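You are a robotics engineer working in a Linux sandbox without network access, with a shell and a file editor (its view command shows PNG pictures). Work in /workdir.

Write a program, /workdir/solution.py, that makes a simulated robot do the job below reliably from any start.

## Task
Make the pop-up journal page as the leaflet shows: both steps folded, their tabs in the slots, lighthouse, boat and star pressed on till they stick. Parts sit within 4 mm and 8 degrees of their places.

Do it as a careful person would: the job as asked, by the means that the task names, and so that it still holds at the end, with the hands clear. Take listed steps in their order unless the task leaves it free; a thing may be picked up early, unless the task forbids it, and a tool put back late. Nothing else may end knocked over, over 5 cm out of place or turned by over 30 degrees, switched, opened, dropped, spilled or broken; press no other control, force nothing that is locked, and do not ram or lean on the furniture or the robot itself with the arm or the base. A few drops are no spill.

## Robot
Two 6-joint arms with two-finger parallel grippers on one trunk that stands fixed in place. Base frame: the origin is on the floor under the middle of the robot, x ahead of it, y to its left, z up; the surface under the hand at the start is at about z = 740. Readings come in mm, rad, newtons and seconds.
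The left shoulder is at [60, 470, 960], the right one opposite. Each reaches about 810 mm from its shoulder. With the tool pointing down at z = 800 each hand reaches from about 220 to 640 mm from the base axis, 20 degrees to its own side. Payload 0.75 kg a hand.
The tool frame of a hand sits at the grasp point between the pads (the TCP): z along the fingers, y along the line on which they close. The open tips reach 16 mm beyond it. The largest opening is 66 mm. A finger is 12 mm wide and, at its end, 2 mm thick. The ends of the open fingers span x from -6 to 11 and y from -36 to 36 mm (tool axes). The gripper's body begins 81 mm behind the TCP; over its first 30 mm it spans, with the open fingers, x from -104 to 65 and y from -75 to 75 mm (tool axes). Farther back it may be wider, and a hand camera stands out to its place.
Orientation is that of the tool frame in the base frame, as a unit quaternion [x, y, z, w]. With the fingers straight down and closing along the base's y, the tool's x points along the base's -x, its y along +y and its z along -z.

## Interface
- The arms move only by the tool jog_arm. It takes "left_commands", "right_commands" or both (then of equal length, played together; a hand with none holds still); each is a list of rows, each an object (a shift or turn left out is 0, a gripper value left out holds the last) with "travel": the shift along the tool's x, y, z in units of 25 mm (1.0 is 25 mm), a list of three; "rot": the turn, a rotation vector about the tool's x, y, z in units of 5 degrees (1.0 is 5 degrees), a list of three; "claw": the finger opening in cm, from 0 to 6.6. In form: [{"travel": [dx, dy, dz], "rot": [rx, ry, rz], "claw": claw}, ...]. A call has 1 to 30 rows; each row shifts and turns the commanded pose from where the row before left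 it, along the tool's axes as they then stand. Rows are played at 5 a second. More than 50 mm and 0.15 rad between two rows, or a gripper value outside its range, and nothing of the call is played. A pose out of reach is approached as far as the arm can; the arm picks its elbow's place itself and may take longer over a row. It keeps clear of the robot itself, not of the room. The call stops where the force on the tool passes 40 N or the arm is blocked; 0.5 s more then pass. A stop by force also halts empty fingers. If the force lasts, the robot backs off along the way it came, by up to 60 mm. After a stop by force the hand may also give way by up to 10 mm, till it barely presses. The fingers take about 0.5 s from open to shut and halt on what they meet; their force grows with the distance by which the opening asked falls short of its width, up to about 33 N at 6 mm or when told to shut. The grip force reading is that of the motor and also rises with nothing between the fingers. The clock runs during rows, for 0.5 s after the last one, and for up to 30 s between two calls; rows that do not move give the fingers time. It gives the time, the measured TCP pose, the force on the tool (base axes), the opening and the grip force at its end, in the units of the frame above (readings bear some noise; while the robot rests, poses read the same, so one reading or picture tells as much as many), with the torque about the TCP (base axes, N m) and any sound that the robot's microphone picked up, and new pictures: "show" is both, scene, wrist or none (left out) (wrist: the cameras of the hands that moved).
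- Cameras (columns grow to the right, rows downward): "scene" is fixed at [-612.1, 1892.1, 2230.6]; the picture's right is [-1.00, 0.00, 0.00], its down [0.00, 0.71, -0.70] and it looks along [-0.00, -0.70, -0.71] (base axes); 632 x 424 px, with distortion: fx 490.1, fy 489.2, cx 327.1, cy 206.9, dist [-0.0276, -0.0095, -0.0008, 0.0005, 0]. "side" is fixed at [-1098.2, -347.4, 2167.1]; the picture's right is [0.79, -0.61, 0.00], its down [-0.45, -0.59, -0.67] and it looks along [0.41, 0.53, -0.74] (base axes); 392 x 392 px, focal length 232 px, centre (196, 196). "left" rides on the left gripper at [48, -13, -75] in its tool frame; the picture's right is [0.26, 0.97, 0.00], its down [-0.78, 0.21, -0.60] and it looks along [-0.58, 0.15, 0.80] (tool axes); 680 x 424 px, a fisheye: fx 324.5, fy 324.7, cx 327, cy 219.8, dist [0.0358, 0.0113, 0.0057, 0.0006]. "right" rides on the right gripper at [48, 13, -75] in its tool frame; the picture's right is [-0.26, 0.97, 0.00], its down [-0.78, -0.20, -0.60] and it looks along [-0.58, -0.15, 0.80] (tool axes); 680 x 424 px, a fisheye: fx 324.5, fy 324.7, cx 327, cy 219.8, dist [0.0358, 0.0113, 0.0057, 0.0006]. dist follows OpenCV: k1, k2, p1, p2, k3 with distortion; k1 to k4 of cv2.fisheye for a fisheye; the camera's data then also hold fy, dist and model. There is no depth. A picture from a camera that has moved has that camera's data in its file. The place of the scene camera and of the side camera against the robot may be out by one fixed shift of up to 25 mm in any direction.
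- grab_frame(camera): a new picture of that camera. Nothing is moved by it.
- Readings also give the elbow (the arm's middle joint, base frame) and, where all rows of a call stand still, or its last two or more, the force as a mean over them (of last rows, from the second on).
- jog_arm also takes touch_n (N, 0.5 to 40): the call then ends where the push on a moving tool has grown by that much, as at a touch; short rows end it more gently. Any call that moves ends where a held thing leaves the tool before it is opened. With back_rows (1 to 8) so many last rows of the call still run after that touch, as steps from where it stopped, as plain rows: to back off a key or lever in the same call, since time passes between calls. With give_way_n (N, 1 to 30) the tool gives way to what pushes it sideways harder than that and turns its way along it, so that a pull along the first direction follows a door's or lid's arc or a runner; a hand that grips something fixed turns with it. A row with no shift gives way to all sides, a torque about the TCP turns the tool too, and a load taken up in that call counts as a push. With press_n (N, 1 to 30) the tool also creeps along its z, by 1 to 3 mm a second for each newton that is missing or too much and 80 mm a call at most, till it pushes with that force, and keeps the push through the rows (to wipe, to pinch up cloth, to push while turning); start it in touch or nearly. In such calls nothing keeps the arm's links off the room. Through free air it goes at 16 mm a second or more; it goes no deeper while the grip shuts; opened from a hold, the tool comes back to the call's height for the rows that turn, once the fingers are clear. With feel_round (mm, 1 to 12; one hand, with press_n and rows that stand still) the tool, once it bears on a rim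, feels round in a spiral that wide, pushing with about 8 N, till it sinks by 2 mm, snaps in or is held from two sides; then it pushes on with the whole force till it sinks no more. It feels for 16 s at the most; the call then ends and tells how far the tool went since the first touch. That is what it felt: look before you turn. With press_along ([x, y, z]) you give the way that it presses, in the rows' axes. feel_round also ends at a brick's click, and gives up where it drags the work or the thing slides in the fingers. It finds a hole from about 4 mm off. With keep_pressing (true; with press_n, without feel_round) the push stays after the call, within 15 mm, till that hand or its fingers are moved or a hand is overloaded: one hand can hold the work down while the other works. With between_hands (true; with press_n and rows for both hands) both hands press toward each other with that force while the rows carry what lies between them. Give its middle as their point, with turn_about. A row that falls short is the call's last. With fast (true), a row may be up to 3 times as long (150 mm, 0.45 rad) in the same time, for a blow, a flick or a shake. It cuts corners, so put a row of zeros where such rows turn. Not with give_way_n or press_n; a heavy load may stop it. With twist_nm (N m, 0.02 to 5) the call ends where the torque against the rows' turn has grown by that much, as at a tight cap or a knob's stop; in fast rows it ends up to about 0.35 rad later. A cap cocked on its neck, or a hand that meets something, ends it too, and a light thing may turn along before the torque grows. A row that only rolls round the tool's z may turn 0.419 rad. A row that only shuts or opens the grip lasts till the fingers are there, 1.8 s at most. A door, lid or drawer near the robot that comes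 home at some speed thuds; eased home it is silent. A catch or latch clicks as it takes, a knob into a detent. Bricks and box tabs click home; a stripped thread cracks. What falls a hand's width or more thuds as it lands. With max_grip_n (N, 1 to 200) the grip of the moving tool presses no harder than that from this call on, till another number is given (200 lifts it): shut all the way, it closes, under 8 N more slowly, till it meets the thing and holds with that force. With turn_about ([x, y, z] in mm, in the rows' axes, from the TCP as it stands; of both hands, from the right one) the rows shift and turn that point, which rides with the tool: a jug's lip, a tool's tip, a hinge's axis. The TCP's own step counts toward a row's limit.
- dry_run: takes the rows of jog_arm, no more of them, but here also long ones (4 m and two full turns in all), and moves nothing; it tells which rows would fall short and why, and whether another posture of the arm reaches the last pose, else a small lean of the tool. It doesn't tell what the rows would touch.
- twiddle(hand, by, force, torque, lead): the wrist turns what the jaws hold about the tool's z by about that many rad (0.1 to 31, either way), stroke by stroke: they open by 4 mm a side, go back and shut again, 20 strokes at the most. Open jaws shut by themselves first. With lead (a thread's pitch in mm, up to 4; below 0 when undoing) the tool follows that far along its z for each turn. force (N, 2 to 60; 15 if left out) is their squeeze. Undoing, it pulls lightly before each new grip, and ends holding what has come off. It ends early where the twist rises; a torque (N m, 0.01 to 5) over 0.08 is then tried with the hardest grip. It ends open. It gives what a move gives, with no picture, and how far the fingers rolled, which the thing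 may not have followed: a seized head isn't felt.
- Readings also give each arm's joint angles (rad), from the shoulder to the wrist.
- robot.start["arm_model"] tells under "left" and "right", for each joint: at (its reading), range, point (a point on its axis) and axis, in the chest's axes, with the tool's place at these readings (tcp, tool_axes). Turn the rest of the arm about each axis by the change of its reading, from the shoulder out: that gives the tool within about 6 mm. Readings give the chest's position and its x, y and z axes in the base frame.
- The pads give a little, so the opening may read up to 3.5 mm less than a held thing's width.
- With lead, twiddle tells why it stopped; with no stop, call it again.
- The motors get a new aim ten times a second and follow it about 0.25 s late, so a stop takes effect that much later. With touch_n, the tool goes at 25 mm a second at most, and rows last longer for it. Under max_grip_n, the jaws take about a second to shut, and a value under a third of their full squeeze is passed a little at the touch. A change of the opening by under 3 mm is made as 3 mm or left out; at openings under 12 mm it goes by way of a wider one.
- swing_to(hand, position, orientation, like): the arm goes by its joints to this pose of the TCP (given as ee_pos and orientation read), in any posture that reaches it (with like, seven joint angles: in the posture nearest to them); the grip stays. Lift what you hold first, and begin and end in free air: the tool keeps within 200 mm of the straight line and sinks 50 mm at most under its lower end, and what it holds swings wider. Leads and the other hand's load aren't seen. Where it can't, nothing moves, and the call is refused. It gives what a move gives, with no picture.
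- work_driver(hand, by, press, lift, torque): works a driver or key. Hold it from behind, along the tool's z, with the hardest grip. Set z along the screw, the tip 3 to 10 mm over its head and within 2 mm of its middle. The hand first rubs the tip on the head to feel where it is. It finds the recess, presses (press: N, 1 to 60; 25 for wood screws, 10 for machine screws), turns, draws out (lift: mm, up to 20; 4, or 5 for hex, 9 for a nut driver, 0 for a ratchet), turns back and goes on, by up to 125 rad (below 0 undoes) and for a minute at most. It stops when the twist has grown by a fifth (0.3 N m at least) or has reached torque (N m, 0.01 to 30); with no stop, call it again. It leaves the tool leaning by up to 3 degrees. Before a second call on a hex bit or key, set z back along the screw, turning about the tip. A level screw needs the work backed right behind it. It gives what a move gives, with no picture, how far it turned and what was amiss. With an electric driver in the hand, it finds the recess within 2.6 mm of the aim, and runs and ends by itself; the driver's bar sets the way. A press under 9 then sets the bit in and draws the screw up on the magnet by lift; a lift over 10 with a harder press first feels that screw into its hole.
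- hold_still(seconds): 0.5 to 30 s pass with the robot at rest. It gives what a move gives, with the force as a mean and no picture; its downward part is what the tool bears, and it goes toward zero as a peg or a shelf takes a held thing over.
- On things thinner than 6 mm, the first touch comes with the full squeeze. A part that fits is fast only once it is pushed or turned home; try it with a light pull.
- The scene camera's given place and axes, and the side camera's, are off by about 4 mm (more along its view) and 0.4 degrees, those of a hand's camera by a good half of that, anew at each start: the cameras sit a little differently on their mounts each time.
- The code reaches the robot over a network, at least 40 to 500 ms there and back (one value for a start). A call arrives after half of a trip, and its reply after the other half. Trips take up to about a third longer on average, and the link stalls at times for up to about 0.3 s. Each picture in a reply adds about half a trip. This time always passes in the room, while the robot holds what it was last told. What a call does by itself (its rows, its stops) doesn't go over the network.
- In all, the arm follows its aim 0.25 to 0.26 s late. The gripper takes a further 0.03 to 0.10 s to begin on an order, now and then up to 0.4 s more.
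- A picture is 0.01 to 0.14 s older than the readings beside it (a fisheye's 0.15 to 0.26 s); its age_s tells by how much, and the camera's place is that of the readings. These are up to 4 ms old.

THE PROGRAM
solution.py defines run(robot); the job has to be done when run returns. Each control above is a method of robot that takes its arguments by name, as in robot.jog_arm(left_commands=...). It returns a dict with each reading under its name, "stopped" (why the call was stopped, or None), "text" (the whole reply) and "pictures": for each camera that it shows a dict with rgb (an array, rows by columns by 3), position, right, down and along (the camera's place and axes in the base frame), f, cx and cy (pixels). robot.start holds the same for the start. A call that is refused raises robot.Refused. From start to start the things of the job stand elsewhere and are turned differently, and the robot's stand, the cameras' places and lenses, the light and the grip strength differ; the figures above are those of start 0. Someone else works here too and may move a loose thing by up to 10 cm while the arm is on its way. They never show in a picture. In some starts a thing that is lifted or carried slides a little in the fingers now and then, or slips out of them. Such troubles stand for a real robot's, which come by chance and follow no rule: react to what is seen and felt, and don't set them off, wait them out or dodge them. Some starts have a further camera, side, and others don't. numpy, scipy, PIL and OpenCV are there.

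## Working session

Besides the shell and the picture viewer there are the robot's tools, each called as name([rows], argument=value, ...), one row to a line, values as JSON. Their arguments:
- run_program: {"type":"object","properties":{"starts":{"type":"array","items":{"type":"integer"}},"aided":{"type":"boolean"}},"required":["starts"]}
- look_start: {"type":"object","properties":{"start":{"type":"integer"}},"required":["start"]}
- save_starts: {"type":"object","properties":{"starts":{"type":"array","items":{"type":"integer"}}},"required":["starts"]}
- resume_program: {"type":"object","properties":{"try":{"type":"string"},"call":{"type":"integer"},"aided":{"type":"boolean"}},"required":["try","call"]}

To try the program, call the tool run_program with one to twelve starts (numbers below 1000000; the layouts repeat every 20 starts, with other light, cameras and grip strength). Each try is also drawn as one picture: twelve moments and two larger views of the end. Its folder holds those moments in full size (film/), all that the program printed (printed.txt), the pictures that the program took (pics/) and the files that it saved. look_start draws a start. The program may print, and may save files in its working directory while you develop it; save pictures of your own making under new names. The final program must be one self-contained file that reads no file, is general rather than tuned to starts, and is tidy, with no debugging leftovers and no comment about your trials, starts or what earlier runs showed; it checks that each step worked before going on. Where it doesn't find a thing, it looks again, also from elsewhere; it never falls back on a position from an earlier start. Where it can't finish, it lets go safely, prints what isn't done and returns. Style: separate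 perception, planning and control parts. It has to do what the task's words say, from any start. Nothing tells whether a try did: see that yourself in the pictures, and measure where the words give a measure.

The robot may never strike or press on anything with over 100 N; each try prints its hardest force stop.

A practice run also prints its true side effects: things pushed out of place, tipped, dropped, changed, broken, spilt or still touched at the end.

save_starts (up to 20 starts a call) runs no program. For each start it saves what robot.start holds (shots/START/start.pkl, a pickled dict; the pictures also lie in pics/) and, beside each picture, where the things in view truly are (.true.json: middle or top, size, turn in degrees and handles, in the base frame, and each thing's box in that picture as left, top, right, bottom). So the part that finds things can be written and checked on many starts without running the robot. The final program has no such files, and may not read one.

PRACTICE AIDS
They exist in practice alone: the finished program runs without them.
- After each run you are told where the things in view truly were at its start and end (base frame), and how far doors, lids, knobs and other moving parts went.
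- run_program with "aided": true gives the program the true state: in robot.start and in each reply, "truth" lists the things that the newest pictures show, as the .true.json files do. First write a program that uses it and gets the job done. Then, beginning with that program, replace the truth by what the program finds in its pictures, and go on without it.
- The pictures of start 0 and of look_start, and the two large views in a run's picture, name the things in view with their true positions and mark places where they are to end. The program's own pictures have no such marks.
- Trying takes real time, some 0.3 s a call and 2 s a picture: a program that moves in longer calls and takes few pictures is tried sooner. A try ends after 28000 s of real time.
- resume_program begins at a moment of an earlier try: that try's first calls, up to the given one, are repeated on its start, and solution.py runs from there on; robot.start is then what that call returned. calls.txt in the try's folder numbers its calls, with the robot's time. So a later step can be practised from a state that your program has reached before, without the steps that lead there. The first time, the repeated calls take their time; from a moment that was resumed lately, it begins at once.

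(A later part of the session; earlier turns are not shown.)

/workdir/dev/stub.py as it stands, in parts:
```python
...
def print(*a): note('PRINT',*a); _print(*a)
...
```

run_program(starts=[143,164,185,147,168,190,154,176,197,158], aided=false)

```text
start 143: the program ran to its end; ended at 884 s after 460 calls; force stops 0; side effects: none; picture: runs/079_start143/film.png
truly, at the start (base frame, mm): gummed lighthouse cutout middle [302.0, 250.0, 796.0], turned -90.0 degrees; gummed boat cutout middle [300.0, -190.0, 783.0], turned -90.0 degrees; gummed paper star middle [400.0, 250.0, 779.0], turned -90.0 degrees; pop-up page low step back middle [341.0, -22.0, 750.0], turned to 0.1 degrees (shut 90.0, open 0.0); pop-up page middle [252.0, 30.0, 750.0], turned -90.0 degrees; pop-up page low step top middle [386.0, -22.0, 750.0], turned to 0.0 degrees (shut 90.0, open 0.0); pop-up project board middle [330.0, 30.0, 759.0], turned -90.0 degrees; pop-up page low step face middle [431.0, -22.0, 750.0], turned to 0.0 degrees (shut 90.0, open 0.0); pop-up page tall step back middle [348.0, 88.0, 750.0], turned to 0.1 degrees (shut 90.0, open 0.0); cotton cloth middle [498.0, 569.0, 759.0], its own corners [[570.0, 681.0, 755.0], [473.0, 645.0, 741.0], [364.0, 637.0, 741.0], [544.0, 463.0, 741.0]], 31% lying open; pop-up page tall step top middle [393.0, 88.0, 750.0], turned to 0.0 degrees (shut 90.0, open 0.0); pop-up page tall step face middle [438.0, 88.0, 750.0], turned to 0.0 degrees (shut 90.0, open 0.0); pop-up leaflet middle [610.0, 41.0, 873.0], turned -88.0 degrees
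truly, at the end (base frame, mm): gummed lighthouse cutout middle [327.0, 86.0, 798.0], turned -92.0 degrees; gummed boat cutout middle [311.0, -24.0, 785.0], turned -92.0 degrees; gummed paper star middle [267.0, 93.0, 752.0], turned -92.0 degrees; pop-up page tall step top middle [348.0, 86.0, 802.0], turned to 89.2 degrees (shut 90.0, open 0.0); pop-up page low step top middle [339.0, -24.0, 788.0], turned to 91.7 degrees (shut 90.0, open 0.0); pop-up page tall step face middle [329.0, 86.0, 777.0], turned to 91.5 degrees (shut 90.0, open 0.0); pop-up page low step face middle [313.0, -24.0, 769.0], turned to 89.7 degrees (shut 90.0, open 0.0); pop-up page tall step back middle [367.0, 85.0, 776.0], turned to 90.5 degrees (shut 90.0, open 0.0); pop-up page low step back middle [365.0, -25.0, 769.0], turned to 88.2 degrees (shut 90.0, open 0.0); cotton cloth middle [498.0, 569.0, 759.0], its own corners [[570.0, 681.0, 755.0], [473.0, 645.0, 741.0], [364.0, 637.0, 741.0], [544.0, 463.0, 741.0]], 31% lying open; pop-up page middle [296.0, 29.0, 750.0], turned -92.0 degrees; pop-up project board middle [332.0, 30.0, 759.0], turned -90.0 degrees
truly, parts that move: pop-up page low step back turns from 90 (shut) to 0 (open) degrees: 0.1 at the start, 0 to 89.3 on the way, 88.2 at the end; pop-up page low step top turns from 90 (shut) to 0 (open) degrees: 0 at the start, 0 to 112.6 on the way, 91.7 at the end; pop-up page low step face turns from 90 (shut) to 0 (open) degrees: 0 at the start, 0 to 98.4 on the way, 89.7 at the end; pop-up page tall step back turns from 90 (shut) to 0 (open) degrees: 0.1 at the start, 0 to 133.3 on the way, 90.5 at the end; pop-up page tall step top turns from 90 (shut) to 0 (open) degrees: 0 at the start, 0 to 111.7 on the way, 89.2 at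 the end; pop-up page tall step face turns from 90 (shut) to 0 (open) degrees: 0 at the start, 0 to 96.2 on the way, 91.5 at the end
The lighthouse sits 0.2 mm and 0.8 degrees off its place.
The boat sits 1.2 mm and 0.4 degrees off its place.
The star sits 1.3 mm and 0.7 degrees off its place.
The page is done.

start 164: the program ran to its end; ended at 1034 s after 522 calls; force stops 0; side effects: none; picture: runs/079_start164/film.png
truly, at the start (base frame, mm): gummed lighthouse cutout middle [302.0, 250.0, 796.0], turned -90.0 degrees; gummed boat cutout middle [300.0, -190.0, 783.0], turned -90.0 degrees; gummed paper star middle [400.0, 250.0, 779.0], turned -90.0 degrees; pop-up page low step back middle [341.0, -22.0, 750.0], turned to 0.1 degrees (shut 90.0, open 0.0); pop-up page middle [252.0, 30.0, 750.0], turned -90.0 degrees; pop-up page low step top middle [386.0, -22.0, 750.0], turned to 0.0 degrees (shut 90.0, open 0.0); pop-up project board middle [330.0, 30.0, 759.0], turned -90.0 degrees; cotton cloth middle [498.0, 569.0, 759.0], its own corners [[570.0, 681.0, 755.0], [473.0, 645.0, 741.0], [364.0, 637.0, 741.0], [544.0, 463.0, 741.0]], 31% lying open; pop-up page low step face middle [431.0, -22.0, 750.0], turned to 0.0 degrees (shut 90.0, open 0.0); pop-up page tall step back middle [348.0, 88.0, 750.0], turned to 0.1 degrees (shut 90.0, open 0.0); pop-up page tall step top middle [393.0, 88.0, 750.0], turned to 0.0 degrees (shut 90.0, open 0.0); pop-up page tall step face middle [438.0, 88.0, 750.0], turned to 0.0 degrees (shut 90.0, open 0.0); pop-up leaflet middle [613.0, 23.0, 873.0], turned -88.0 degrees
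truly, at the end (base frame, mm): gummed lighthouse cutout middle [339.0, 92.0, 798.0], turned -90.0 degrees; gummed boat cutout middle [326.0, -14.0, 786.0], turned -90.0 degrees; gummed paper star middle [278.0, 99.0, 752.0], turned -90.0 degrees; pop-up page tall step top middle [360.0, 95.0, 802.0], turned to 90.5 degrees (shut 90.0, open 0.0); pop-up page tall step face middle [341.0, 95.0, 777.0], turned to 90.2 degrees (shut 90.0, open 0.0); pop-up page tall step back middle [378.0, 95.0, 776.0], turned to 89.0 degrees (shut 90.0, open 0.0); pop-up page low step top middle [354.0, -15.0, 788.0], turned to 91.7 degrees (shut 90.0, open 0.0); pop-up page low step face middle [328.0, -15.0, 769.0], turned to 89.6 degrees (shut 90.0, open 0.0); pop-up page low step back middle [379.0, -15.0, 769.0], turned to 88.3 degrees (shut 90.0, open 0.0); cotton cloth middle [498.0, 569.0, 759.0], its own corners [[570.0, 681.0, 755.0], [473.0, 645.0, 741.0], [364.0, 637.0, 741.0], [544.0, 463.0, 741.0]], 31% lying open; pop-up page middle [308.0, 37.0, 750.0], turned -90.0 degrees; pop-up project board middle [333.0, 31.0, 759.0], turned -90.0 degrees
truly, parts that move: pop-up page low step back turns from 90 (shut) to 0 (open) degrees: 0.1 at the start, 0 to 89.3 on the way, 88.3 at the end; pop-up page low step top turns from 90 (shut) to 0 (open) degrees: 0 at the start, 0 to 109.7 on the way, 91.7 at the end; pop-up page low step face turns from 90 (shut) to 0 (open) degrees: 0 at the start, 0 to 99.2 on the way, 89.6 at the end; pop-up page tall step back turns from 90 (shut) to 0 (open) degrees: 0.1 at the start, 0 to 132.5 on the way, 89 at the end; pop-up page tall step top turns from 90 (shut) to 0 (open) degrees: 0 at the start, 0 to 111.9 on the way, 90.5 at the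 end; pop-up page tall step face turns from 90 (shut) to 0 (open) degrees: 0 at the start, 0 to 94.3 on the way, 90.2 at the end
The lighthouse sits 3.1 mm and 0.9 degrees off its place.
The boat sits 1.4 mm and 0.4 degrees off its place.
The star sits 0.3 mm and 0.3 degrees off its place.
The page is done.

start 185: the program ran to its end; ended at 854 s after 450 calls; force stops 0; side effects: none; picture: runs/079_start185/film.png
truly, at the start (base frame, mm): gummed lighthouse cutout middle [302.0, 250.0, 796.0], turned -90.0 degrees; gummed boat cutout middle [300.0, -190.0, 783.0], turned -90.0 degrees; gummed paper star middle [400.0, 250.0, 779.0], turned -90.0 degrees; pop-up page low step back middle [341.0, -22.0, 750.0], turned to 0.1 degrees (shut 90.0, open 0.0); pop-up page low step top middle [386.0, -22.0, 750.0], turned to 0.0 degrees (shut 90.0, open 0.0); pop-up project board middle [330.0, 30.0, 759.0], turned -90.0 degrees; pop-up page low step face middle [431.0, -22.0, 750.0], turned to 0.0 degrees (shut 90.0, open 0.0); pop-up page middle [252.0, 30.0, 750.0], turned -90.0 degrees; pop-up page tall step back middle [348.0, 88.0, 750.0], turned to 0.1 degrees (shut 90.0, open 0.0); pop-up page tall step top middle [393.0, 88.0, 750.0], turned to 0.0 degrees (shut 90.0, open 0.0); pop-up page tall step face middle [438.0, 88.0, 750.0], turned to 0.0 degrees (shut 90.0, open 0.0); pop-up leaflet middle [610.0, 19.0, 873.0], turned -91.0 degrees; cotton cloth middle [498.0, 569.0, 759.0], its own corners [[570.0, 681.0, 755.0], [473.0, 645.0, 741.0], [364.0, 637.0, 741.0], [544.0, 463.0, 741.0]], 31% lying open
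truly, at the end (base frame, mm): gummed lighthouse cutout middle [336.0, 90.0, 798.0], turned -91.0 degrees; gummed boat cutout middle [320.0, -18.0, 785.0], turned -91.0 degrees; gummed paper star middle [276.0, 97.0, 751.0], turned -91.0 degrees; pop-up page tall step top middle [357.0, 91.0, 802.0], turned to 90.2 degrees (shut 90.0, open 0.0); pop-up page tall step face middle [339.0, 91.0, 777.0], turned to 90.5 degrees (shut 90.0, open 0.0); pop-up page low step top middle [348.0, -19.0, 788.0], turned to 90.4 degrees (shut 90.0, open 0.0); pop-up page tall step back middle [376.0, 91.0, 776.0], turned to 89.5 degrees (shut 90.0, open 0.0); pop-up page low step face middle [322.0, -18.0, 769.0], turned to 90.9 degrees (shut 90.0, open 0.0); pop-up page low step back middle [374.0, -19.0, 769.0], turned to 89.6 degrees (shut 90.0, open 0.0); cotton cloth middle [498.0, 569.0, 759.0], its own corners [[570.0, 681.0, 755.0], [473.0, 645.0, 741.0], [364.0, 637.0, 741.0], [544.0, 463.0, 741.0]], 31% lying open; pop-up page middle [305.0, 34.0, 750.0], turned -91.0 degrees; pop-up project board middle [333.0, 30.0, 759.0], turned -90.0 degrees
truly, parts that move: pop-up page low step back turns from 90 (shut) to 0 (open) degrees: 0.1 at the start, 0 to 91.3 on the way, 89.6 at the end; pop-up page low step top turns from 90 (shut) to 0 (open) degrees: 0 at the start, -0.1 to 110.5 on the way, 90.4 at the end; pop-up page low step face turns from 90 (shut) to 0 (open) degrees: 0 at the start, 0 to 96.2 on the way, 90.9 at the end; pop-up page tall step back turns from 90 (shut) to 0 (open) degrees: 0.1 at the start, -0 to 132.9 on the way, 89.5 at the end; pop-up page tall step top turns from 90 (shut) to 0 (open) degrees: 0 at the start, 0 to 111.3 on the way, 90.2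 at the end; pop-up page tall step face turns from 90 (shut) to 0 (open) degrees: 0 at the start, 0 to 95.4 on the way, 90.5 at the end
The lighthouse sits 1.5 mm and 0.1 degrees off its place.
The boat sits 0.1 mm and 0.7 degrees off its place.
The star sits 0.3 mm and 0.2 degrees off its place.
The page is done.

start 147: the program ran to its end; ended at 817 s after 407 calls; force stops 0; side effects: none; picture: runs/079_start147/film.png
truly, at the start (base frame, mm): gummed lighthouse cutout middle [402.0, 250.0, 796.0], turned -90.0 degrees; gummed boat cutout middle [400.0, -190.0, 783.0], turned -90.0 degrees; gummed paper star middle [500.0, 250.0, 779.0], turned -90.0 degrees; pop-up page tall step back middle [448.0, 88.0, 750.0], turned to 0.1 degrees (shut 90.0, open 0.0); pop-up page tall step top middle [493.0, 88.0, 750.0], turned to 0.0 degrees (shut 90.0, open 0.0); pop-up page tall step face middle [538.0, 88.0, 750.0], turned to 0.0 degrees (shut 90.0, open 0.0); pop-up page middle [352.0, 30.0, 750.0], turned -90.0 degrees; pop-up page low step back middle [441.0, -22.0, 750.0], turned to 0.1 degrees (shut 90.0, open 0.0); pop-up project board middle [430.0, 30.0, 759.0], turned -90.0 degrees; pop-up page low step top middle [486.0, -22.0, 750.0], turned to 0.0 degrees (shut 90.0, open 0.0); cotton cloth middle [598.0, 569.0, 759.0], its own corners [[670.0, 681.0, 755.0], [573.0, 645.0, 741.0], [464.0, 637.0, 741.0], [644.0, 463.0, 741.0]], 31% lying open; pop-up page low step face middle [531.0, -22.0, 750.0], turned to 0.0 degrees (shut 90.0, open 0.0); pop-up leaflet middle [712.0, 10.0, 873.0], turned -89.0 degrees
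truly, at the end (base frame, mm): gummed lighthouse cutout middle [385.0, 90.0, 798.0], turned -90.0 degrees; gummed boat cutout middle [372.0, -21.0, 785.0], turned -90.0 degrees; gummed paper star middle [324.0, 95.0, 752.0], turned -90.0 degrees; pop-up page tall step top middle [406.0, 90.0, 802.0], turned to 90.8 degrees (shut 90.0, open 0.0); pop-up page tall step face middle [387.0, 90.0, 776.0], turned to 89.9 degrees (shut 90.0, open 0.0); pop-up page low step top middle [400.0, -20.0, 788.0], turned to 91.6 degrees (shut 90.0, open 0.0); pop-up page tall step back middle [425.0, 91.0, 776.0], turned to 89.2 degrees (shut 90.0, open 0.0); pop-up page low step face middle [374.0, -20.0, 769.0], turned to 89.8 degrees (shut 90.0, open 0.0); pop-up page low step back middle [426.0, -19.0, 769.0], turned to 88.3 degrees (shut 90.0, open 0.0); cotton cloth middle [598.0, 569.0, 759.0], its own corners [[670.0, 681.0, 755.0], [573.0, 645.0, 741.0], [464.0, 637.0, 741.0], [644.0, 463.0, 741.0]], 31% lying open; pop-up page middle [355.0, 32.0, 750.0], turned -90.0 degrees; pop-up project board middle [432.0, 30.0, 759.0], turned -90.0 degrees
truly, parts that move: pop-up page tall step back turns from 90 (shut) to 0 (open) degrees: 0.1 at the start, 0 to 133.3 on the way, 89.2 at the end; pop-up page tall step top turns from 90 (shut) to 0 (open) degrees: 0 at the start, 0 to 109.8 on the way, 90.8 at the end; pop-up page tall step face turns from 90 (shut) to 0 (open) degrees: 0 at the start, 0 to 94.1 on the way, 89.9 at the end; pop-up page low step back turns from 90 (shut) to 0 (open) degrees: 0.1 at the start, 0 to 89.6 on the way, 88.3 at the end; pop-up page low step top turns from 90 (shut) to 0 (open) degrees: 0 at the start, 0 to 113.8 on the way, 91.6 at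 the end; pop-up page low step face turns from 90 (shut) to 0 (open) degrees: 0 at the start, 0 to 97.8 on the way, 89.8 at the end
The lighthouse sits 0.7 mm and 0.7 degrees off its place.
The boat sits 1.2 mm and 0.3 degrees off its place.
The star sits 1.1 mm and 0.8 degrees off its place.
The page is done.

start 168: the program ran to its end; ended at 908 s after 461 calls; force stops 0; side effects: none; picture: runs/079_start168/film.png
truly, at the start (base frame, mm): gummed lighthouse cutout middle [302.0, 250.0, 796.0], turned -90.0 degrees; gummed boat cutout middle [300.0, -190.0, 783.0], turned -90.0 degrees; gummed paper star middle [400.0, 250.0, 779.0], turned -90.0 degrees; pop-up page low step back middle [341.0, -22.0, 750.0], turned to 0.1 degrees (shut 90.0, open 0.0); pop-up page middle [252.0, 30.0, 750.0], turned -90.0 degrees; pop-up page low step top middle [386.0, -22.0, 750.0], turned to 0.0 degrees (shut 90.0, open 0.0); pop-up project board middle [330.0, 30.0, 759.0], turned -90.0 degrees; pop-up page low step face middle [431.0, -22.0, 750.0], turned to 0.0 degrees (shut 90.0, open 0.0); pop-up page tall step back middle [348.0, 88.0, 750.0], turned to 0.1 degrees (shut 90.0, open 0.0); pop-up page tall step top middle [393.0, 88.0, 750.0], turned to 0.0 degrees (shut 90.0, open 0.0); pop-up page tall step face middle [438.0, 88.0, 750.0], turned to 0.0 degrees (shut 90.0, open 0.0); cotton cloth middle [498.0, 569.0, 759.0], its own corners [[570.0, 681.0, 755.0], [473.0, 645.0, 741.0], [364.0, 637.0, 741.0], [544.0, 463.0, 741.0]], 31% lying open; pop-up leaflet middle [612.0, 7.0, 873.0], turned -92.0 degrees
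truly, at the end (base frame, mm): gummed lighthouse cutout middle [329.0, 92.0, 798.0], turned -89.0 degrees; gummed boat cutout middle [318.0, -19.0, 785.0], turned -89.0 degrees; gummed paper star middle [269.0, 96.0, 751.0], turned -90.0 degrees; pop-up page tall step top middle [350.0, 93.0, 802.0], turned to 89.4 degrees (shut 90.0, open 0.0); pop-up page tall step face middle [331.0, 93.0, 777.0], turned to 91.3 degrees (shut 90.0, open 0.0); pop-up page tall step back middle [369.0, 93.0, 776.0], turned to 89.8 degrees (shut 90.0, open 0.0); pop-up page low step top middle [346.0, -17.0, 788.0], turned to 91.1 degrees (shut 90.0, open 0.0); pop-up page low step face middle [320.0, -18.0, 769.0], turned to 90.2 degrees (shut 90.0, open 0.0); pop-up page low step back middle [371.0, -17.0, 769.0], turned to 88.9 degrees (shut 90.0, open 0.0); cotton cloth middle [498.0, 569.0, 759.0], its own corners [[570.0, 681.0, 755.0], [473.0, 645.0, 741.0], [364.0, 637.0, 741.0], [544.0, 463.0, 741.0]], 31% lying open; pop-up page middle [300.0, 34.0, 750.0], turned -89.0 degrees; pop-up project board middle [332.0, 29.0, 759.0], turned -90.0 degrees
truly, parts that move: pop-up page low step back turns from 90 (shut) to 0 (open) degrees: 0.1 at the start, 0 to 89.1 on the way, 88.9 at the end; pop-up page low step top turns from 90 (shut) to 0 (open) degrees: 0 at the start, 0 to 111.2 on the way, 91.1 at the end; pop-up page low step face turns from 90 (shut) to 0 (open) degrees: 0 at the start, 0 to 96.4 on the way, 90.2 at the end; pop-up page tall step back turns from 90 (shut) to 0 (open) degrees: 0.1 at the start, 0 to 131.9 on the way, 89.8 at the end; pop-up page tall step top turns from 90 (shut) to 0 (open) degrees: 0 at the start, 0 to 108.7 on the way, 89.4 at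 the end; pop-up page tall step face turns from 90 (shut) to 0 (open) degrees: 0 at the start, 0 to 94.9 on the way, 91.3 at the end
The lighthouse sits 1.1 mm and 0.4 degrees off its place.
The boat sits 1.1 mm and 0.3 degrees off its place.
The star sits 0.4 mm and 1.1 degrees off its place.
The page is done.

start 190: the program ran to its end; ended at 956 s after 457 calls; force stops 0; side effects: none; picture: runs/079_start190/film.png
truly, at the start (base frame, mm): gummed lighthouse cutout middle [302.0, 250.0, 796.0], turned -90.0 degrees; gummed boat cutout middle [300.0, -190.0, 783.0], turned -90.0 degrees; gummed paper star middle [400.0, 250.0, 779.0], turned -90.0 degrees; pop-up page low step back middle [341.0, -22.0, 750.0], turned to 0.1 degrees (shut 90.0, open 0.0); pop-up page low step top middle [386.0, -22.0, 750.0], turned to 0.0 degrees (shut 90.0, open 0.0); pop-up project board middle [330.0, 30.0, 759.0], turned -90.0 degrees; pop-up page low step face middle [431.0, -22.0, 750.0], turned to 0.0 degrees (shut 90.0, open 0.0); pop-up page middle [252.0, 30.0, 750.0], turned -90.0 degrees; pop-up page tall step back middle [348.0, 88.0, 750.0], turned to 0.1 degrees (shut 90.0, open 0.0); pop-up page tall step top middle [393.0, 88.0, 750.0], turned to 0.0 degrees (shut 90.0, open 0.0); pop-up page tall step face middle [438.0, 88.0, 750.0], turned to 0.0 degrees (shut 90.0, open 0.0); pop-up leaflet middle [610.0, 7.0, 873.0], turned -89.0 degrees; cotton cloth middle [498.0, 569.0, 759.0], its own corners [[570.0, 681.0, 755.0], [473.0, 645.0, 741.0], [364.0, 637.0, 741.0], [544.0, 463.0, 741.0]], 31% lying open
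truly, at the end (base frame, mm): gummed lighthouse cutout middle [328.0, 90.0, 798.0], turned -92.0 degrees; gummed boat cutout middle [310.0, -20.0, 785.0], turned -92.0 degrees; gummed paper star middle [269.0, 97.0, 752.0], turned -93.0 degrees; pop-up page tall step top middle [349.0, 89.0, 802.0], turned to 89.8 degrees (shut 90.0, open 0.0); pop-up page tall step face middle [330.0, 90.0, 777.0], turned to 90.9 degrees (shut 90.0, open 0.0); pop-up page low step top middle [338.0, -20.0, 788.0], turned to 90.9 degrees (shut 90.0, open 0.0); pop-up page tall step back middle [368.0, 89.0, 776.0], turned to 89.8 degrees (shut 90.0, open 0.0); pop-up page low step face middle [313.0, -20.0, 770.0], turned to 90.4 degrees (shut 90.0, open 0.0); pop-up page low step back middle [364.0, -21.0, 769.0], turned to 89.0 degrees (shut 90.0, open 0.0); cotton cloth middle [498.0, 569.0, 759.0], its own corners [[570.0, 681.0, 755.0], [473.0, 645.0, 741.0], [364.0, 637.0, 741.0], [544.0, 463.0, 741.0]], 31% lying open; pop-up page middle [296.0, 33.0, 750.0], turned -92.0 degrees; pop-up project board middle [332.0, 31.0, 759.0], turned -90.0 degrees
truly, parts that move: pop-up page low step back turns from 90 (shut) to 0 (open) degrees: 0.1 at the start, 0 to 89.8 on the way, 89 at the end; pop-up page low step top turns from 90 (shut) to 0 (open) degrees: 0 at the start, 0 to 112 on the way, 90.9 at the end; pop-up page low step face turns from 90 (shut) to 0 (open) degrees: 0 at the start, 0 to 98 on the way, 90.4 at the end; pop-up page tall step back turns from 90 (shut) to 0 (open) degrees: 0.1 at the start, -0 to 134.4 on the way, 89.8 at the end; pop-up page tall step top turns from 90 (shut) to 0 (open) degrees: 0 at the start, 0 to 112.4 on the way, 89.8 at the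 end; pop-up page tall step face turns from 90 (shut) to 0 (open) degrees: 0 at the start, 0 to 95.3 on the way, 90.9 at the end
The lighthouse sits 0.5 mm and 0.3 degrees off its place.
The boat sits 0.5 mm and 0.4 degrees off its place.
The star sits 1.6 mm and 0.7 degrees off its place.
The page is done.

start 154: the program ran to its end; ended at 860 s after 418 calls; force stops 0; side effects: none; picture: runs/079_start154/film.png
truly, at the start (base frame, mm): gummed lighthouse cutout middle [302.0, 250.0, 796.0], turned -90.0 degrees; gummed boat cutout middle [300.0, -190.0, 783.0], turned -90.0 degrees; gummed paper star middle [400.0, 250.0, 779.0], turned -90.0 degrees; pop-up page low step back middle [341.0, -22.0, 750.0], turned to 0.1 degrees (shut 90.0, open 0.0); pop-up page low step top middle [386.0, -22.0, 750.0], turned to 0.0 degrees (shut 90.0, open 0.0); pop-up page low step face middle [431.0, -22.0, 750.0], turned to 0.0 degrees (shut 90.0, open 0.0); pop-up project board middle [330.0, 30.0, 759.0], turned -90.0 degrees; pop-up page middle [252.0, 30.0, 750.0], turned -90.0 degrees; pop-up page tall step back middle [348.0, 88.0, 750.0], turned to 0.1 degrees (shut 90.0, open 0.0); pop-up page tall step top middle [393.0, 88.0, 750.0], turned to 0.0 degrees (shut 90.0, open 0.0); pop-up page tall step face middle [438.0, 88.0, 750.0], turned to 0.0 degrees (shut 90.0, open 0.0); pop-up leaflet middle [608.0, 21.0, 873.0], turned -91.0 degrees; cotton cloth middle [498.0, 569.0, 759.0], its own corners [[570.0, 681.0, 755.0], [473.0, 645.0, 741.0], [364.0, 637.0, 741.0], [544.0, 463.0, 741.0]], 31% lying open
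truly, at the end (base frame, mm): gummed lighthouse cutout middle [322.0, 90.0, 798.0], turned -91.0 degrees; gummed boat cutout middle [308.0, -18.0, 785.0], turned -91.0 degrees; gummed paper star middle [263.0, 96.0, 751.0], turned -91.0 degrees; pop-up page tall step top middle [343.0, 91.0, 802.0], turned to 89.7 degrees (shut 90.0, open 0.0); pop-up page tall step face middle [324.0, 91.0, 777.0], turned to 91.0 degrees (shut 90.0, open 0.0); pop-up page low step top middle [336.0, -19.0, 788.0], turned to 91.4 degrees (shut 90.0, open 0.0); pop-up page tall step back middle [362.0, 91.0, 776.0], turned to 89.8 degrees (shut 90.0, open 0.0); pop-up page low step face middle [310.0, -19.0, 770.0], turned to 90.0 degrees (shut 90.0, open 0.0); pop-up page low step back middle [361.0, -19.0, 769.0], turned to 88.4 degrees (shut 90.0, open 0.0); cotton cloth middle [498.0, 569.0, 759.0], its own corners [[570.0, 681.0, 755.0], [473.0, 645.0, 741.0], [364.0, 637.0, 741.0], [544.0, 463.0, 741.0]], 31% lying open; pop-up page middle [291.0, 34.0, 750.0], turned -91.0 degrees; pop-up project board middle [332.0, 30.0, 759.0], turned -90.0 degrees
truly, parts that move: pop-up page low step back turns from 90 (shut) to 0 (open) degrees: 0.1 at the start, 0 to 88.7 on the way, 88.4 at the end; pop-up page low step top turns from 90 (shut) to 0 (open) degrees: 0 at the start, 0 to 111.2 on the way, 91.4 at the end; pop-up page low step face turns from 90 (shut) to 0 (open) degrees: 0 at the start, 0 to 98.2 on the way, 90 at the end; pop-up page tall step back turns from 90 (shut) to 0 (open) degrees: 0.1 at the start, 0 to 133.8 on the way, 89.8 at the end; pop-up page tall step top turns from 90 (shut) to 0 (open) degrees: 0 at the start, 0 to 109.1 on the way, 89.7 at the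 end; pop-up page tall step face turns from 90 (shut) to 0 (open) degrees: 0 at the start, 0 to 92.3 on the way, 91 at the end
The lighthouse sits 1.2 mm and 0.5 degrees off its place.
The boat sits 0.8 mm and 0.3 degrees off its place.
The star sits 1.5 mm and 0.3 degrees off its place.
The page is done.

start 176: the program ran to its end; ended at 933 s after 494 calls; force stops 0; side effects: none; picture: runs/079_start176/film.png
truly, at the start (base frame, mm): gummed lighthouse cutout middle [352.0, 250.0, 796.0], turned -90.0 degrees; gummed boat cutout middle [350.0, -190.0, 783.0], turned -90.0 degrees; gummed paper star middle [450.0, 250.0, 779.0], turned -90.0 degrees; pop-up page middle [302.0, 30.0, 750.0], turned -90.0 degrees; pop-up page low step back middle [391.0, -22.0, 750.0], turned to 0.1 degrees (shut 90.0, open 0.0); pop-up project board middle [380.0, 30.0, 759.0], turned -90.0 degrees; pop-up page low step top middle [436.0, -22.0, 750.0], turned to 0.0 degrees (shut 90.0, open 0.0); pop-up page tall step back middle [398.0, 88.0, 750.0], turned to 0.1 degrees (shut 90.0, open 0.0); pop-up page tall step top middle [443.0, 88.0, 750.0], turned to 0.0 degrees (shut 90.0, open 0.0); pop-up page low step face middle [481.0, -22.0, 750.0], turned to 0.0 degrees (shut 90.0, open 0.0); pop-up page tall step face middle [488.0, 88.0, 750.0], turned to 0.0 degrees (shut 90.0, open 0.0); pop-up leaflet middle [655.0, 30.0, 873.0], turned -90.0 degrees
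truly, at the end (base frame, mm): gummed lighthouse cutout middle [332.0, 94.0, 798.0], turned -90.0 degrees; gummed boat cutout middle [319.0, -15.0, 785.0], turned -90.0 degrees; gummed paper star middle [273.0, 98.0, 752.0], turned -90.0 degrees; pop-up page tall step top middle [352.0, 94.0, 802.0], turned to 88.9 degrees (shut 90.0, open 0.0); pop-up page tall step face middle [334.0, 94.0, 777.0], turned to 91.8 degrees (shut 90.0, open 0.0); pop-up page tall step back middle [372.0, 94.0, 776.0], turned to 90.5 degrees (shut 90.0, open 0.0); pop-up page low step top middle [347.0, -16.0, 788.0], turned to 90.8 degrees (shut 90.0, open 0.0); pop-up page low step face middle [321.0, -16.0, 770.0], turned to 90.5 degrees (shut 90.0, open 0.0); pop-up page low step back middle [373.0, -16.0, 769.0], turned to 89.0 degrees (shut 90.0, open 0.0); cotton cloth middle [548.0, 569.0, 759.0], its own corners [[619.0, 681.0, 755.0], [523.0, 645.0, 741.0], [414.0, 637.0, 741.0], [594.0, 463.0, 741.0]], 31% lying open; pop-up page middle [302.0, 36.0, 750.0], turned -90.0 degrees; pop-up project board middle [382.0, 30.0, 759.0], turned -90.0 degrees
truly, parts that move: pop-up page low step back turns from 90 (shut) to 0 (open) degrees: 0.1 at the start, 0 to 89.5 on the way, 89 at the end; pop-up page low step top turns from 90 (shut) to 0 (open) degrees: 0 at the start, 0 to 111 on the way, 90.8 at the end; pop-up page tall step back turns from 90 (shut) to 0 (open) degrees: 0.1 at the start, 0 to 133.2 on the way, 90.5 at the end; pop-up page tall step top turns from 90 (shut) to 0 (open) degrees: 0 at the start, 0 to 109.5 on the way, 88.9 at the end; pop-up page low step face turns from 90 (shut) to 0 (open) degrees: 0 at the start, 0 to 96.5 on the way, 90.5 at the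 end; pop-up page tall step face turns from 90 (shut) to 0 (open) degrees: 0 at the start, 0 to 100.8 on the way, 91.8 at the end
The lighthouse sits 0.8 mm and 1.0 degrees off its place.
The boat sits 1.1 mm and 1.1 degrees off its place.
The star sits 1.2 mm and 1.0 degrees off its place.
The page is done.

start 197: the program ran to its end; ended at 880 s after 450 calls; force stops 0; side effects: none; picture: runs/079_start197/film.png
truly, at the start (base frame, mm): gummed lighthouse cutout middle [302.0, 250.0, 796.0], turned -90.0 degrees; gummed boat cutout middle [300.0, -190.0, 783.0], turned -90.0 degrees; gummed paper star middle [400.0, 250.0, 779.0], turned -90.0 degrees; pop-up page low step back middle [341.0, -22.0, 750.0], turned to 0.1 degrees (shut 90.0, open 0.0); pop-up page low step top middle [386.0, -22.0, 750.0], turned to 0.0 degrees (shut 90.0, open 0.0); pop-up project board middle [330.0, 30.0, 759.0], turned -90.0 degrees; pop-up page low step face middle [431.0, -22.0, 750.0], turned to 0.0 degrees (shut 90.0, open 0.0); pop-up page tall step back middle [348.0, 88.0, 750.0], turned to 0.1 degrees (shut 90.0, open 0.0); pop-up page middle [252.0, 30.0, 750.0], turned -90.0 degrees; pop-up page tall step top middle [393.0, 88.0, 750.0], turned to 0.0 degrees (shut 90.0, open 0.0); pop-up page tall step face middle [438.0, 88.0, 750.0], turned to 0.0 degrees (shut 90.0, open 0.0); pop-up leaflet middle [608.0, 13.0, 873.0], turned -89.0 degrees; cotton cloth middle [498.0, 569.0, 759.0], its own corners [[569.0, 681.0, 755.0], [473.0, 645.0, 741.0], [364.0, 637.0, 741.0], [544.0, 463.0, 741.0]], 31% lying open
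truly, at the end (base frame, mm): gummed lighthouse cutout middle [334.0, 88.0, 798.0], turned -92.0 degrees; gummed boat cutout middle [319.0, -22.0, 785.0], turned -92.0 degrees; gummed paper star middle [275.0, 95.0, 751.0], turned -93.0 degrees; pop-up page tall step top middle [355.0, 87.0, 802.0], turned to 89.2 degrees (shut 90.0, open 0.0); pop-up page low step top middle [347.0, -23.0, 788.0], turned to 92.9 degrees (shut 90.0, open 0.0); pop-up page tall step face middle [336.0, 87.0, 777.0], turned to 91.5 degrees (shut 90.0, open 0.0); pop-up page low step face middle [320.0, -22.0, 769.0], turned to 88.3 degrees (shut 90.0, open 0.0); pop-up page tall step back middle [374.0, 86.0, 776.0], turned to 90.3 degrees (shut 90.0, open 0.0); pop-up page low step back middle [372.0, -24.0, 769.0], turned to 86.9 degrees (shut 90.0, open 0.0); cotton cloth middle [498.0, 569.0, 759.0], its own corners [[569.0, 681.0, 755.0], [473.0, 645.0, 741.0], [364.0, 637.0, 741.0], [544.0, 463.0, 741.0]], 31% lying open; pop-up page middle [303.0, 31.0, 750.0], turned -92.0 degrees; pop-up project board middle [332.0, 30.0, 759.0], turned -90.0 degrees
truly, parts that move: pop-up page low step back turns from 90 (shut) to 0 (open) degrees: 0.1 at the start, 0 to 87 on the way, 86.9 at the end; pop-up page low step top turns from 90 (shut) to 0 (open) degrees: 0 at the start, 0 to 110.8 on the way, 92.9 at the end; pop-up page low step face turns from 90 (shut) to 0 (open) degrees: 0 at the start, 0 to 98.4 on the way, 88.3 at the end; pop-up page tall step back turns from 90 (shut) to 0 (open) degrees: 0.1 at the start, 0 to 132.4 on the way, 90.3 at the end; pop-up page tall step top turns from 90 (shut) to 0 (open) degrees: 0 at the start, 0 to 112 on the way, 89.2 at the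 end; pop-up page tall step face turns from 90 (shut) to 0 (open) degrees: 0 at the start, 0 to 96.4 on the way, 91.5 at the end
The lighthouse sits 0.3 mm and 0.9 degrees off its place.
The boat sits 1.8 mm and 1.8 degrees off its place.
The star sits 1.6 mm and 0.9 degrees off its place.
The page is done.

start 158: the program ran to its end; ended at 842 s after 446 calls; force stops 0; side effects: none; picture: runs/079_start158/film.png
truly, at the start (base frame, mm): gummed lighthouse cutout middle [352.0, 200.0, 796.0], turned -90.0 degrees; gummed boat cutout middle [350.0, -240.0, 783.0], turned -90.0 degrees; gummed paper star middle [450.0, 200.0, 779.0], turned -90.0 degrees; pop-up page low step back middle [391.0, -72.0, 750.0], turned to 0.1 degrees (shut 90.0, open 0.0); pop-up page middle [302.0, -20.0, 750.0], turned -90.0 degrees; pop-up page low step top middle [436.0, -72.0, 750.0], turned to 0.0 degrees (shut 90.0, open 0.0); pop-up project board middle [380.0, -20.0, 759.0], turned -90.0 degrees; pop-up page low step face middle [481.0, -72.0, 750.0], turned to 0.0 degrees (shut 90.0, open 0.0); pop-up page tall step back middle [398.0, 38.0, 750.0], turned to 0.1 degrees (shut 90.0, open 0.0); pop-up page tall step top middle [443.0, 38.0, 750.0], turned to 0.0 degrees (shut 90.0, open 0.0); pop-up page tall step face middle [488.0, 38.0, 750.0], turned to 0.0 degrees (shut 90.0, open 0.0); pop-up leaflet middle [660.0, 2.0, 873.0], turned -88.0 degrees
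truly, at the end (base frame, mm): gummed lighthouse cutout middle [331.0, 46.0, 798.0], turned -89.0 degrees; gummed boat cutout middle [321.0, -66.0, 785.0], turned -89.0 degrees; gummed paper star middle [275.0, 47.0, 751.0], turned -90.0 degrees; pop-up page tall step top middle [352.0, 46.0, 802.0], turned to 87.9 degrees (shut 90.0, open 0.0); pop-up page tall step face middle [334.0, 45.0, 777.0], turned to 92.7 degrees (shut 90.0, open 0.0); pop-up page tall step back middle [372.0, 46.0, 776.0], turned to 91.7 degrees (shut 90.0, open 0.0); pop-up page low step top middle [349.0, -64.0, 788.0], turned to 91.3 degrees (shut 90.0, open 0.0); pop-up page low step face middle [323.0, -65.0, 769.0], turned to 90.0 degrees (shut 90.0, open 0.0); pop-up page low step back middle [375.0, -64.0, 769.0], turned to 88.6 degrees (shut 90.0, open 0.0); cotton cloth middle [548.0, 519.0, 759.0], its own corners [[620.0, 631.0, 755.0], [523.0, 595.0, 741.0], [414.0, 587.0, 741.0], [594.0, 413.0, 741.0]], 31% lying open; pop-up page middle [303.0, -13.0, 750.0], turned -89.0 degrees; pop-up project board middle [382.0, -20.0, 759.0], turned -90.0 degrees
truly, parts that move: pop-up page low step back turns from 90 (shut) to 0 (open) degrees: 0.1 at the start, 0 to 89.9 on the way, 88.6 at the end; pop-up page low step top turns from 90 (shut) to 0 (open) degrees: 0 at the start, 0 to 113 on the way, 91.3 at the end; pop-up page low step face turns from 90 (shut) to 0 (open) degrees: 0 at the start, 0 to 99.7 on the way, 90 at the end; pop-up page tall step back turns from 90 (shut) to 0 (open) degrees: 0.1 at the start, 0 to 133.2 on the way, 91.7 at the end; pop-up page tall step top turns from 90 (shut) to 0 (open) degrees: 0 at the start, 0 to 109.8 on the way, 87.9 at the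 end; pop-up page tall step face turns from 90 (shut) to 0 (open) degrees: 0 at the start, 0 to 96 on the way, 92.7 at the end
The lighthouse sits 1.3 mm and 2.2 degrees off its place.
The boat sits 1.4 mm and 0.2 degrees off its place.
The star sits 3.0 mm and 0.7 degrees off its place.
The page is done.
```

```bash
cd /workdir && cat > dev/chk079.py <<'E'
import numpy as np, math
D={143:((327,86,798,-92),(311,-24,785,-92),(267,93,752,-92),(296,29,-92)),
164:((339,92,798,-90),(326,-14,786,-90),(278,99,752,-90),(308,37,-90)),
185:((336,90,798,-91),(320,-18,785,-91),(276,97,751,-91),(305,34,-91)),
147:((385,90,798,-90),(372,-21,785,-90),(324,95,752,-90),(355,32,-90)),
168:((329,92,798,-89),(318,-19,785,-89),(269,96,751,-90),(300,34,-89)),
190:((328,90,798,-92),(310,-20,785,-92),(269,97,752,-93),(296,33,-92)),
154:((322,90,798,-91),(308,-18,785,-91),(263,96,751,-91),(291,34,-91)),
176:((332,94,798,-90),(319,-15,785,-90),(273,98,752,-90),(302,36,-90)),
197:((334,88,798,-92),(319,-22,785,-92),(275,95,751,-93),(303,31,-92)),
158:((331,46,798,-89),(321,-66,785,-89),(275,47,751,-90),(303,-13,-89))}
T=((30.4,58,798),(16.4,-52,785),(-30,62,751.3))
for s,(l,b,st,p) in D.items():
    a=math.radians(p[2]+90);R=np.array([[math.cos(a),-math.sin(a)],[math.sin(a),math.cos(a)]])
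    o=[]
    for q,t in zip((l,b,st),T):
        r=R.T@(np.array(q[:2])-p[:2]); e=np.r_[r-t[:2],q[2]-t[2]]
        o.append(f"{np.linalg.norm(e):.1f}mm/{abs(q[3]-p[2])}deg")
    print(s,*o)
E
python dev/chk079.py; ls runs/079_start164 runs/079_start164/film; cat runs/079_start164/printed.txt
```

```text
143 1.4mm/0deg 0.6mm/0deg 1.7mm/0deg
164 3.1mm/0deg 2.1mm/0deg 0.7mm/0deg
185 1.5mm/0deg 0.6mm/0deg 0.6mm/0deg
147 0.4mm/0deg 1.2mm/0deg 1.6mm/0deg
168 0.6mm/0deg 1.5mm/0deg 0.6mm/1deg
190 0.4mm/0deg 0.7mm/0deg 1.5mm/1deg
154 1.5mm/0deg 1.5mm/0deg 1.1mm/0deg
176 0.4mm/0deg 1.2mm/0deg 1.2mm/0deg
197 1.4mm/0deg 1.5mm/0deg 1.1mm/1deg
158 1.5mm/0deg 1.5mm/0deg 3.4mm/1deg
runs/079_start164:
calls.txt
film
film.png
pics
printed.txt
solution.py

runs/079_start164/film:
00_0s.png
01_41s.png
02_81s.png
03_119s.png
04_172s.png
05_239s.png
06_370s.png
07_511s.png
08_668s.png
09_783s.png
10_921s.png
11_1034s.png
The lighthouse sits 3.1 mm and 0.9 degrees off its place.
The boat sits 1.4 mm and 0.4 degrees off its place.
The star sits 0.3 mm and 0.3 degrees off its place.
The page is done.
```

View /workdir/runs/079_start164/film.png

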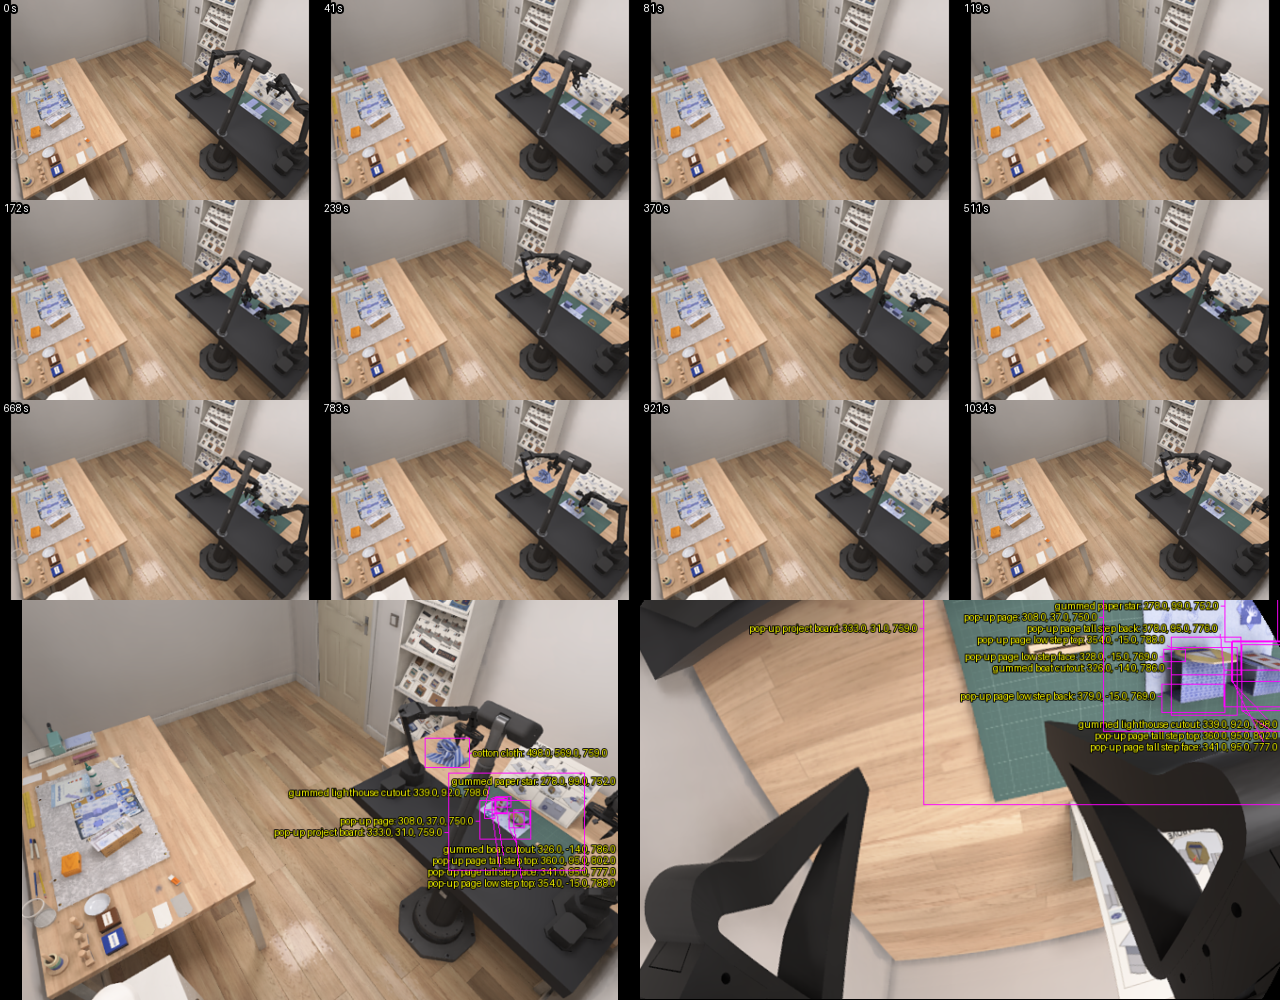

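```bash
cd /workdir && python - <<'E'
import glob,cv2,numpy as np
ims=[]
for s in (143,164,185,147,168,190,154,176,197,158):
    f=sorted(glob.glob(f'runs/079_start{s}/pics/*_left.png'),key=lambda p:int(p.split('/')[-1].split('_')[0]))
    g=sorted(glob.glob(f'runs/079_start{s}/pics/*_right.png'),key=lambda p:int(p.split('/')[-1].split('_')[0]))
    print(s,f[-1],g[-1],len(f),len(g))
    a=cv2.imread(f[-1]); a=cv2.resize(a,(476,297)); cv2.putText(a,str(s),(5,20),0,0.7,(0,255,255),2); ims.append(a)
ims+= [np.zeros_like(ims[0])]*2
cv2.imwrite('pics/end079.png',np.vstack([np.hstack(ims[i:i+3]) for i in range(0,12,3)]))
E
md5sum solution.py runs/079_start158/solution.py
```

```text
143 runs/079_start143/pics/506_left.png runs/079_start143/pics/462_right.png 24 27
164 runs/079_start164/pics/571_left.png runs/079_start164/pics/526_right.png 28 25
185 runs/079_start185/pics/496_left.png runs/079_start185/pics/451_right.png 23 29
147 runs/079_start147/pics/451_left.png runs/079_start147/pics/408_right.png 21 23
168 runs/079_start168/pics/506_left.png runs/079_start168/pics/464_right.png 25 29
190 runs/079_start190/pics/504_left.png runs/079_start190/pics/460_right.png 23 26
154 runs/079_start154/pics/463_left.png runs/079_start154/pics/420_right.png 22 23
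176 runs/079_start176/pics/541_left.png runs/079_start176/pics/498_right.png 31 25
197 runs/079_start197/pics/496_left.png runs/079_start197/pics/454_right.png 22 28
158 runs/079_start158/pics/492_left.png runs/079_start158/pics/448_right.png 22 29
a1cb48f0fbdc7b9649160d519fdba620  solution.py
a1cb48f0fbdc7b9649160d519fdba620  runs/079_start158/solution.py
```

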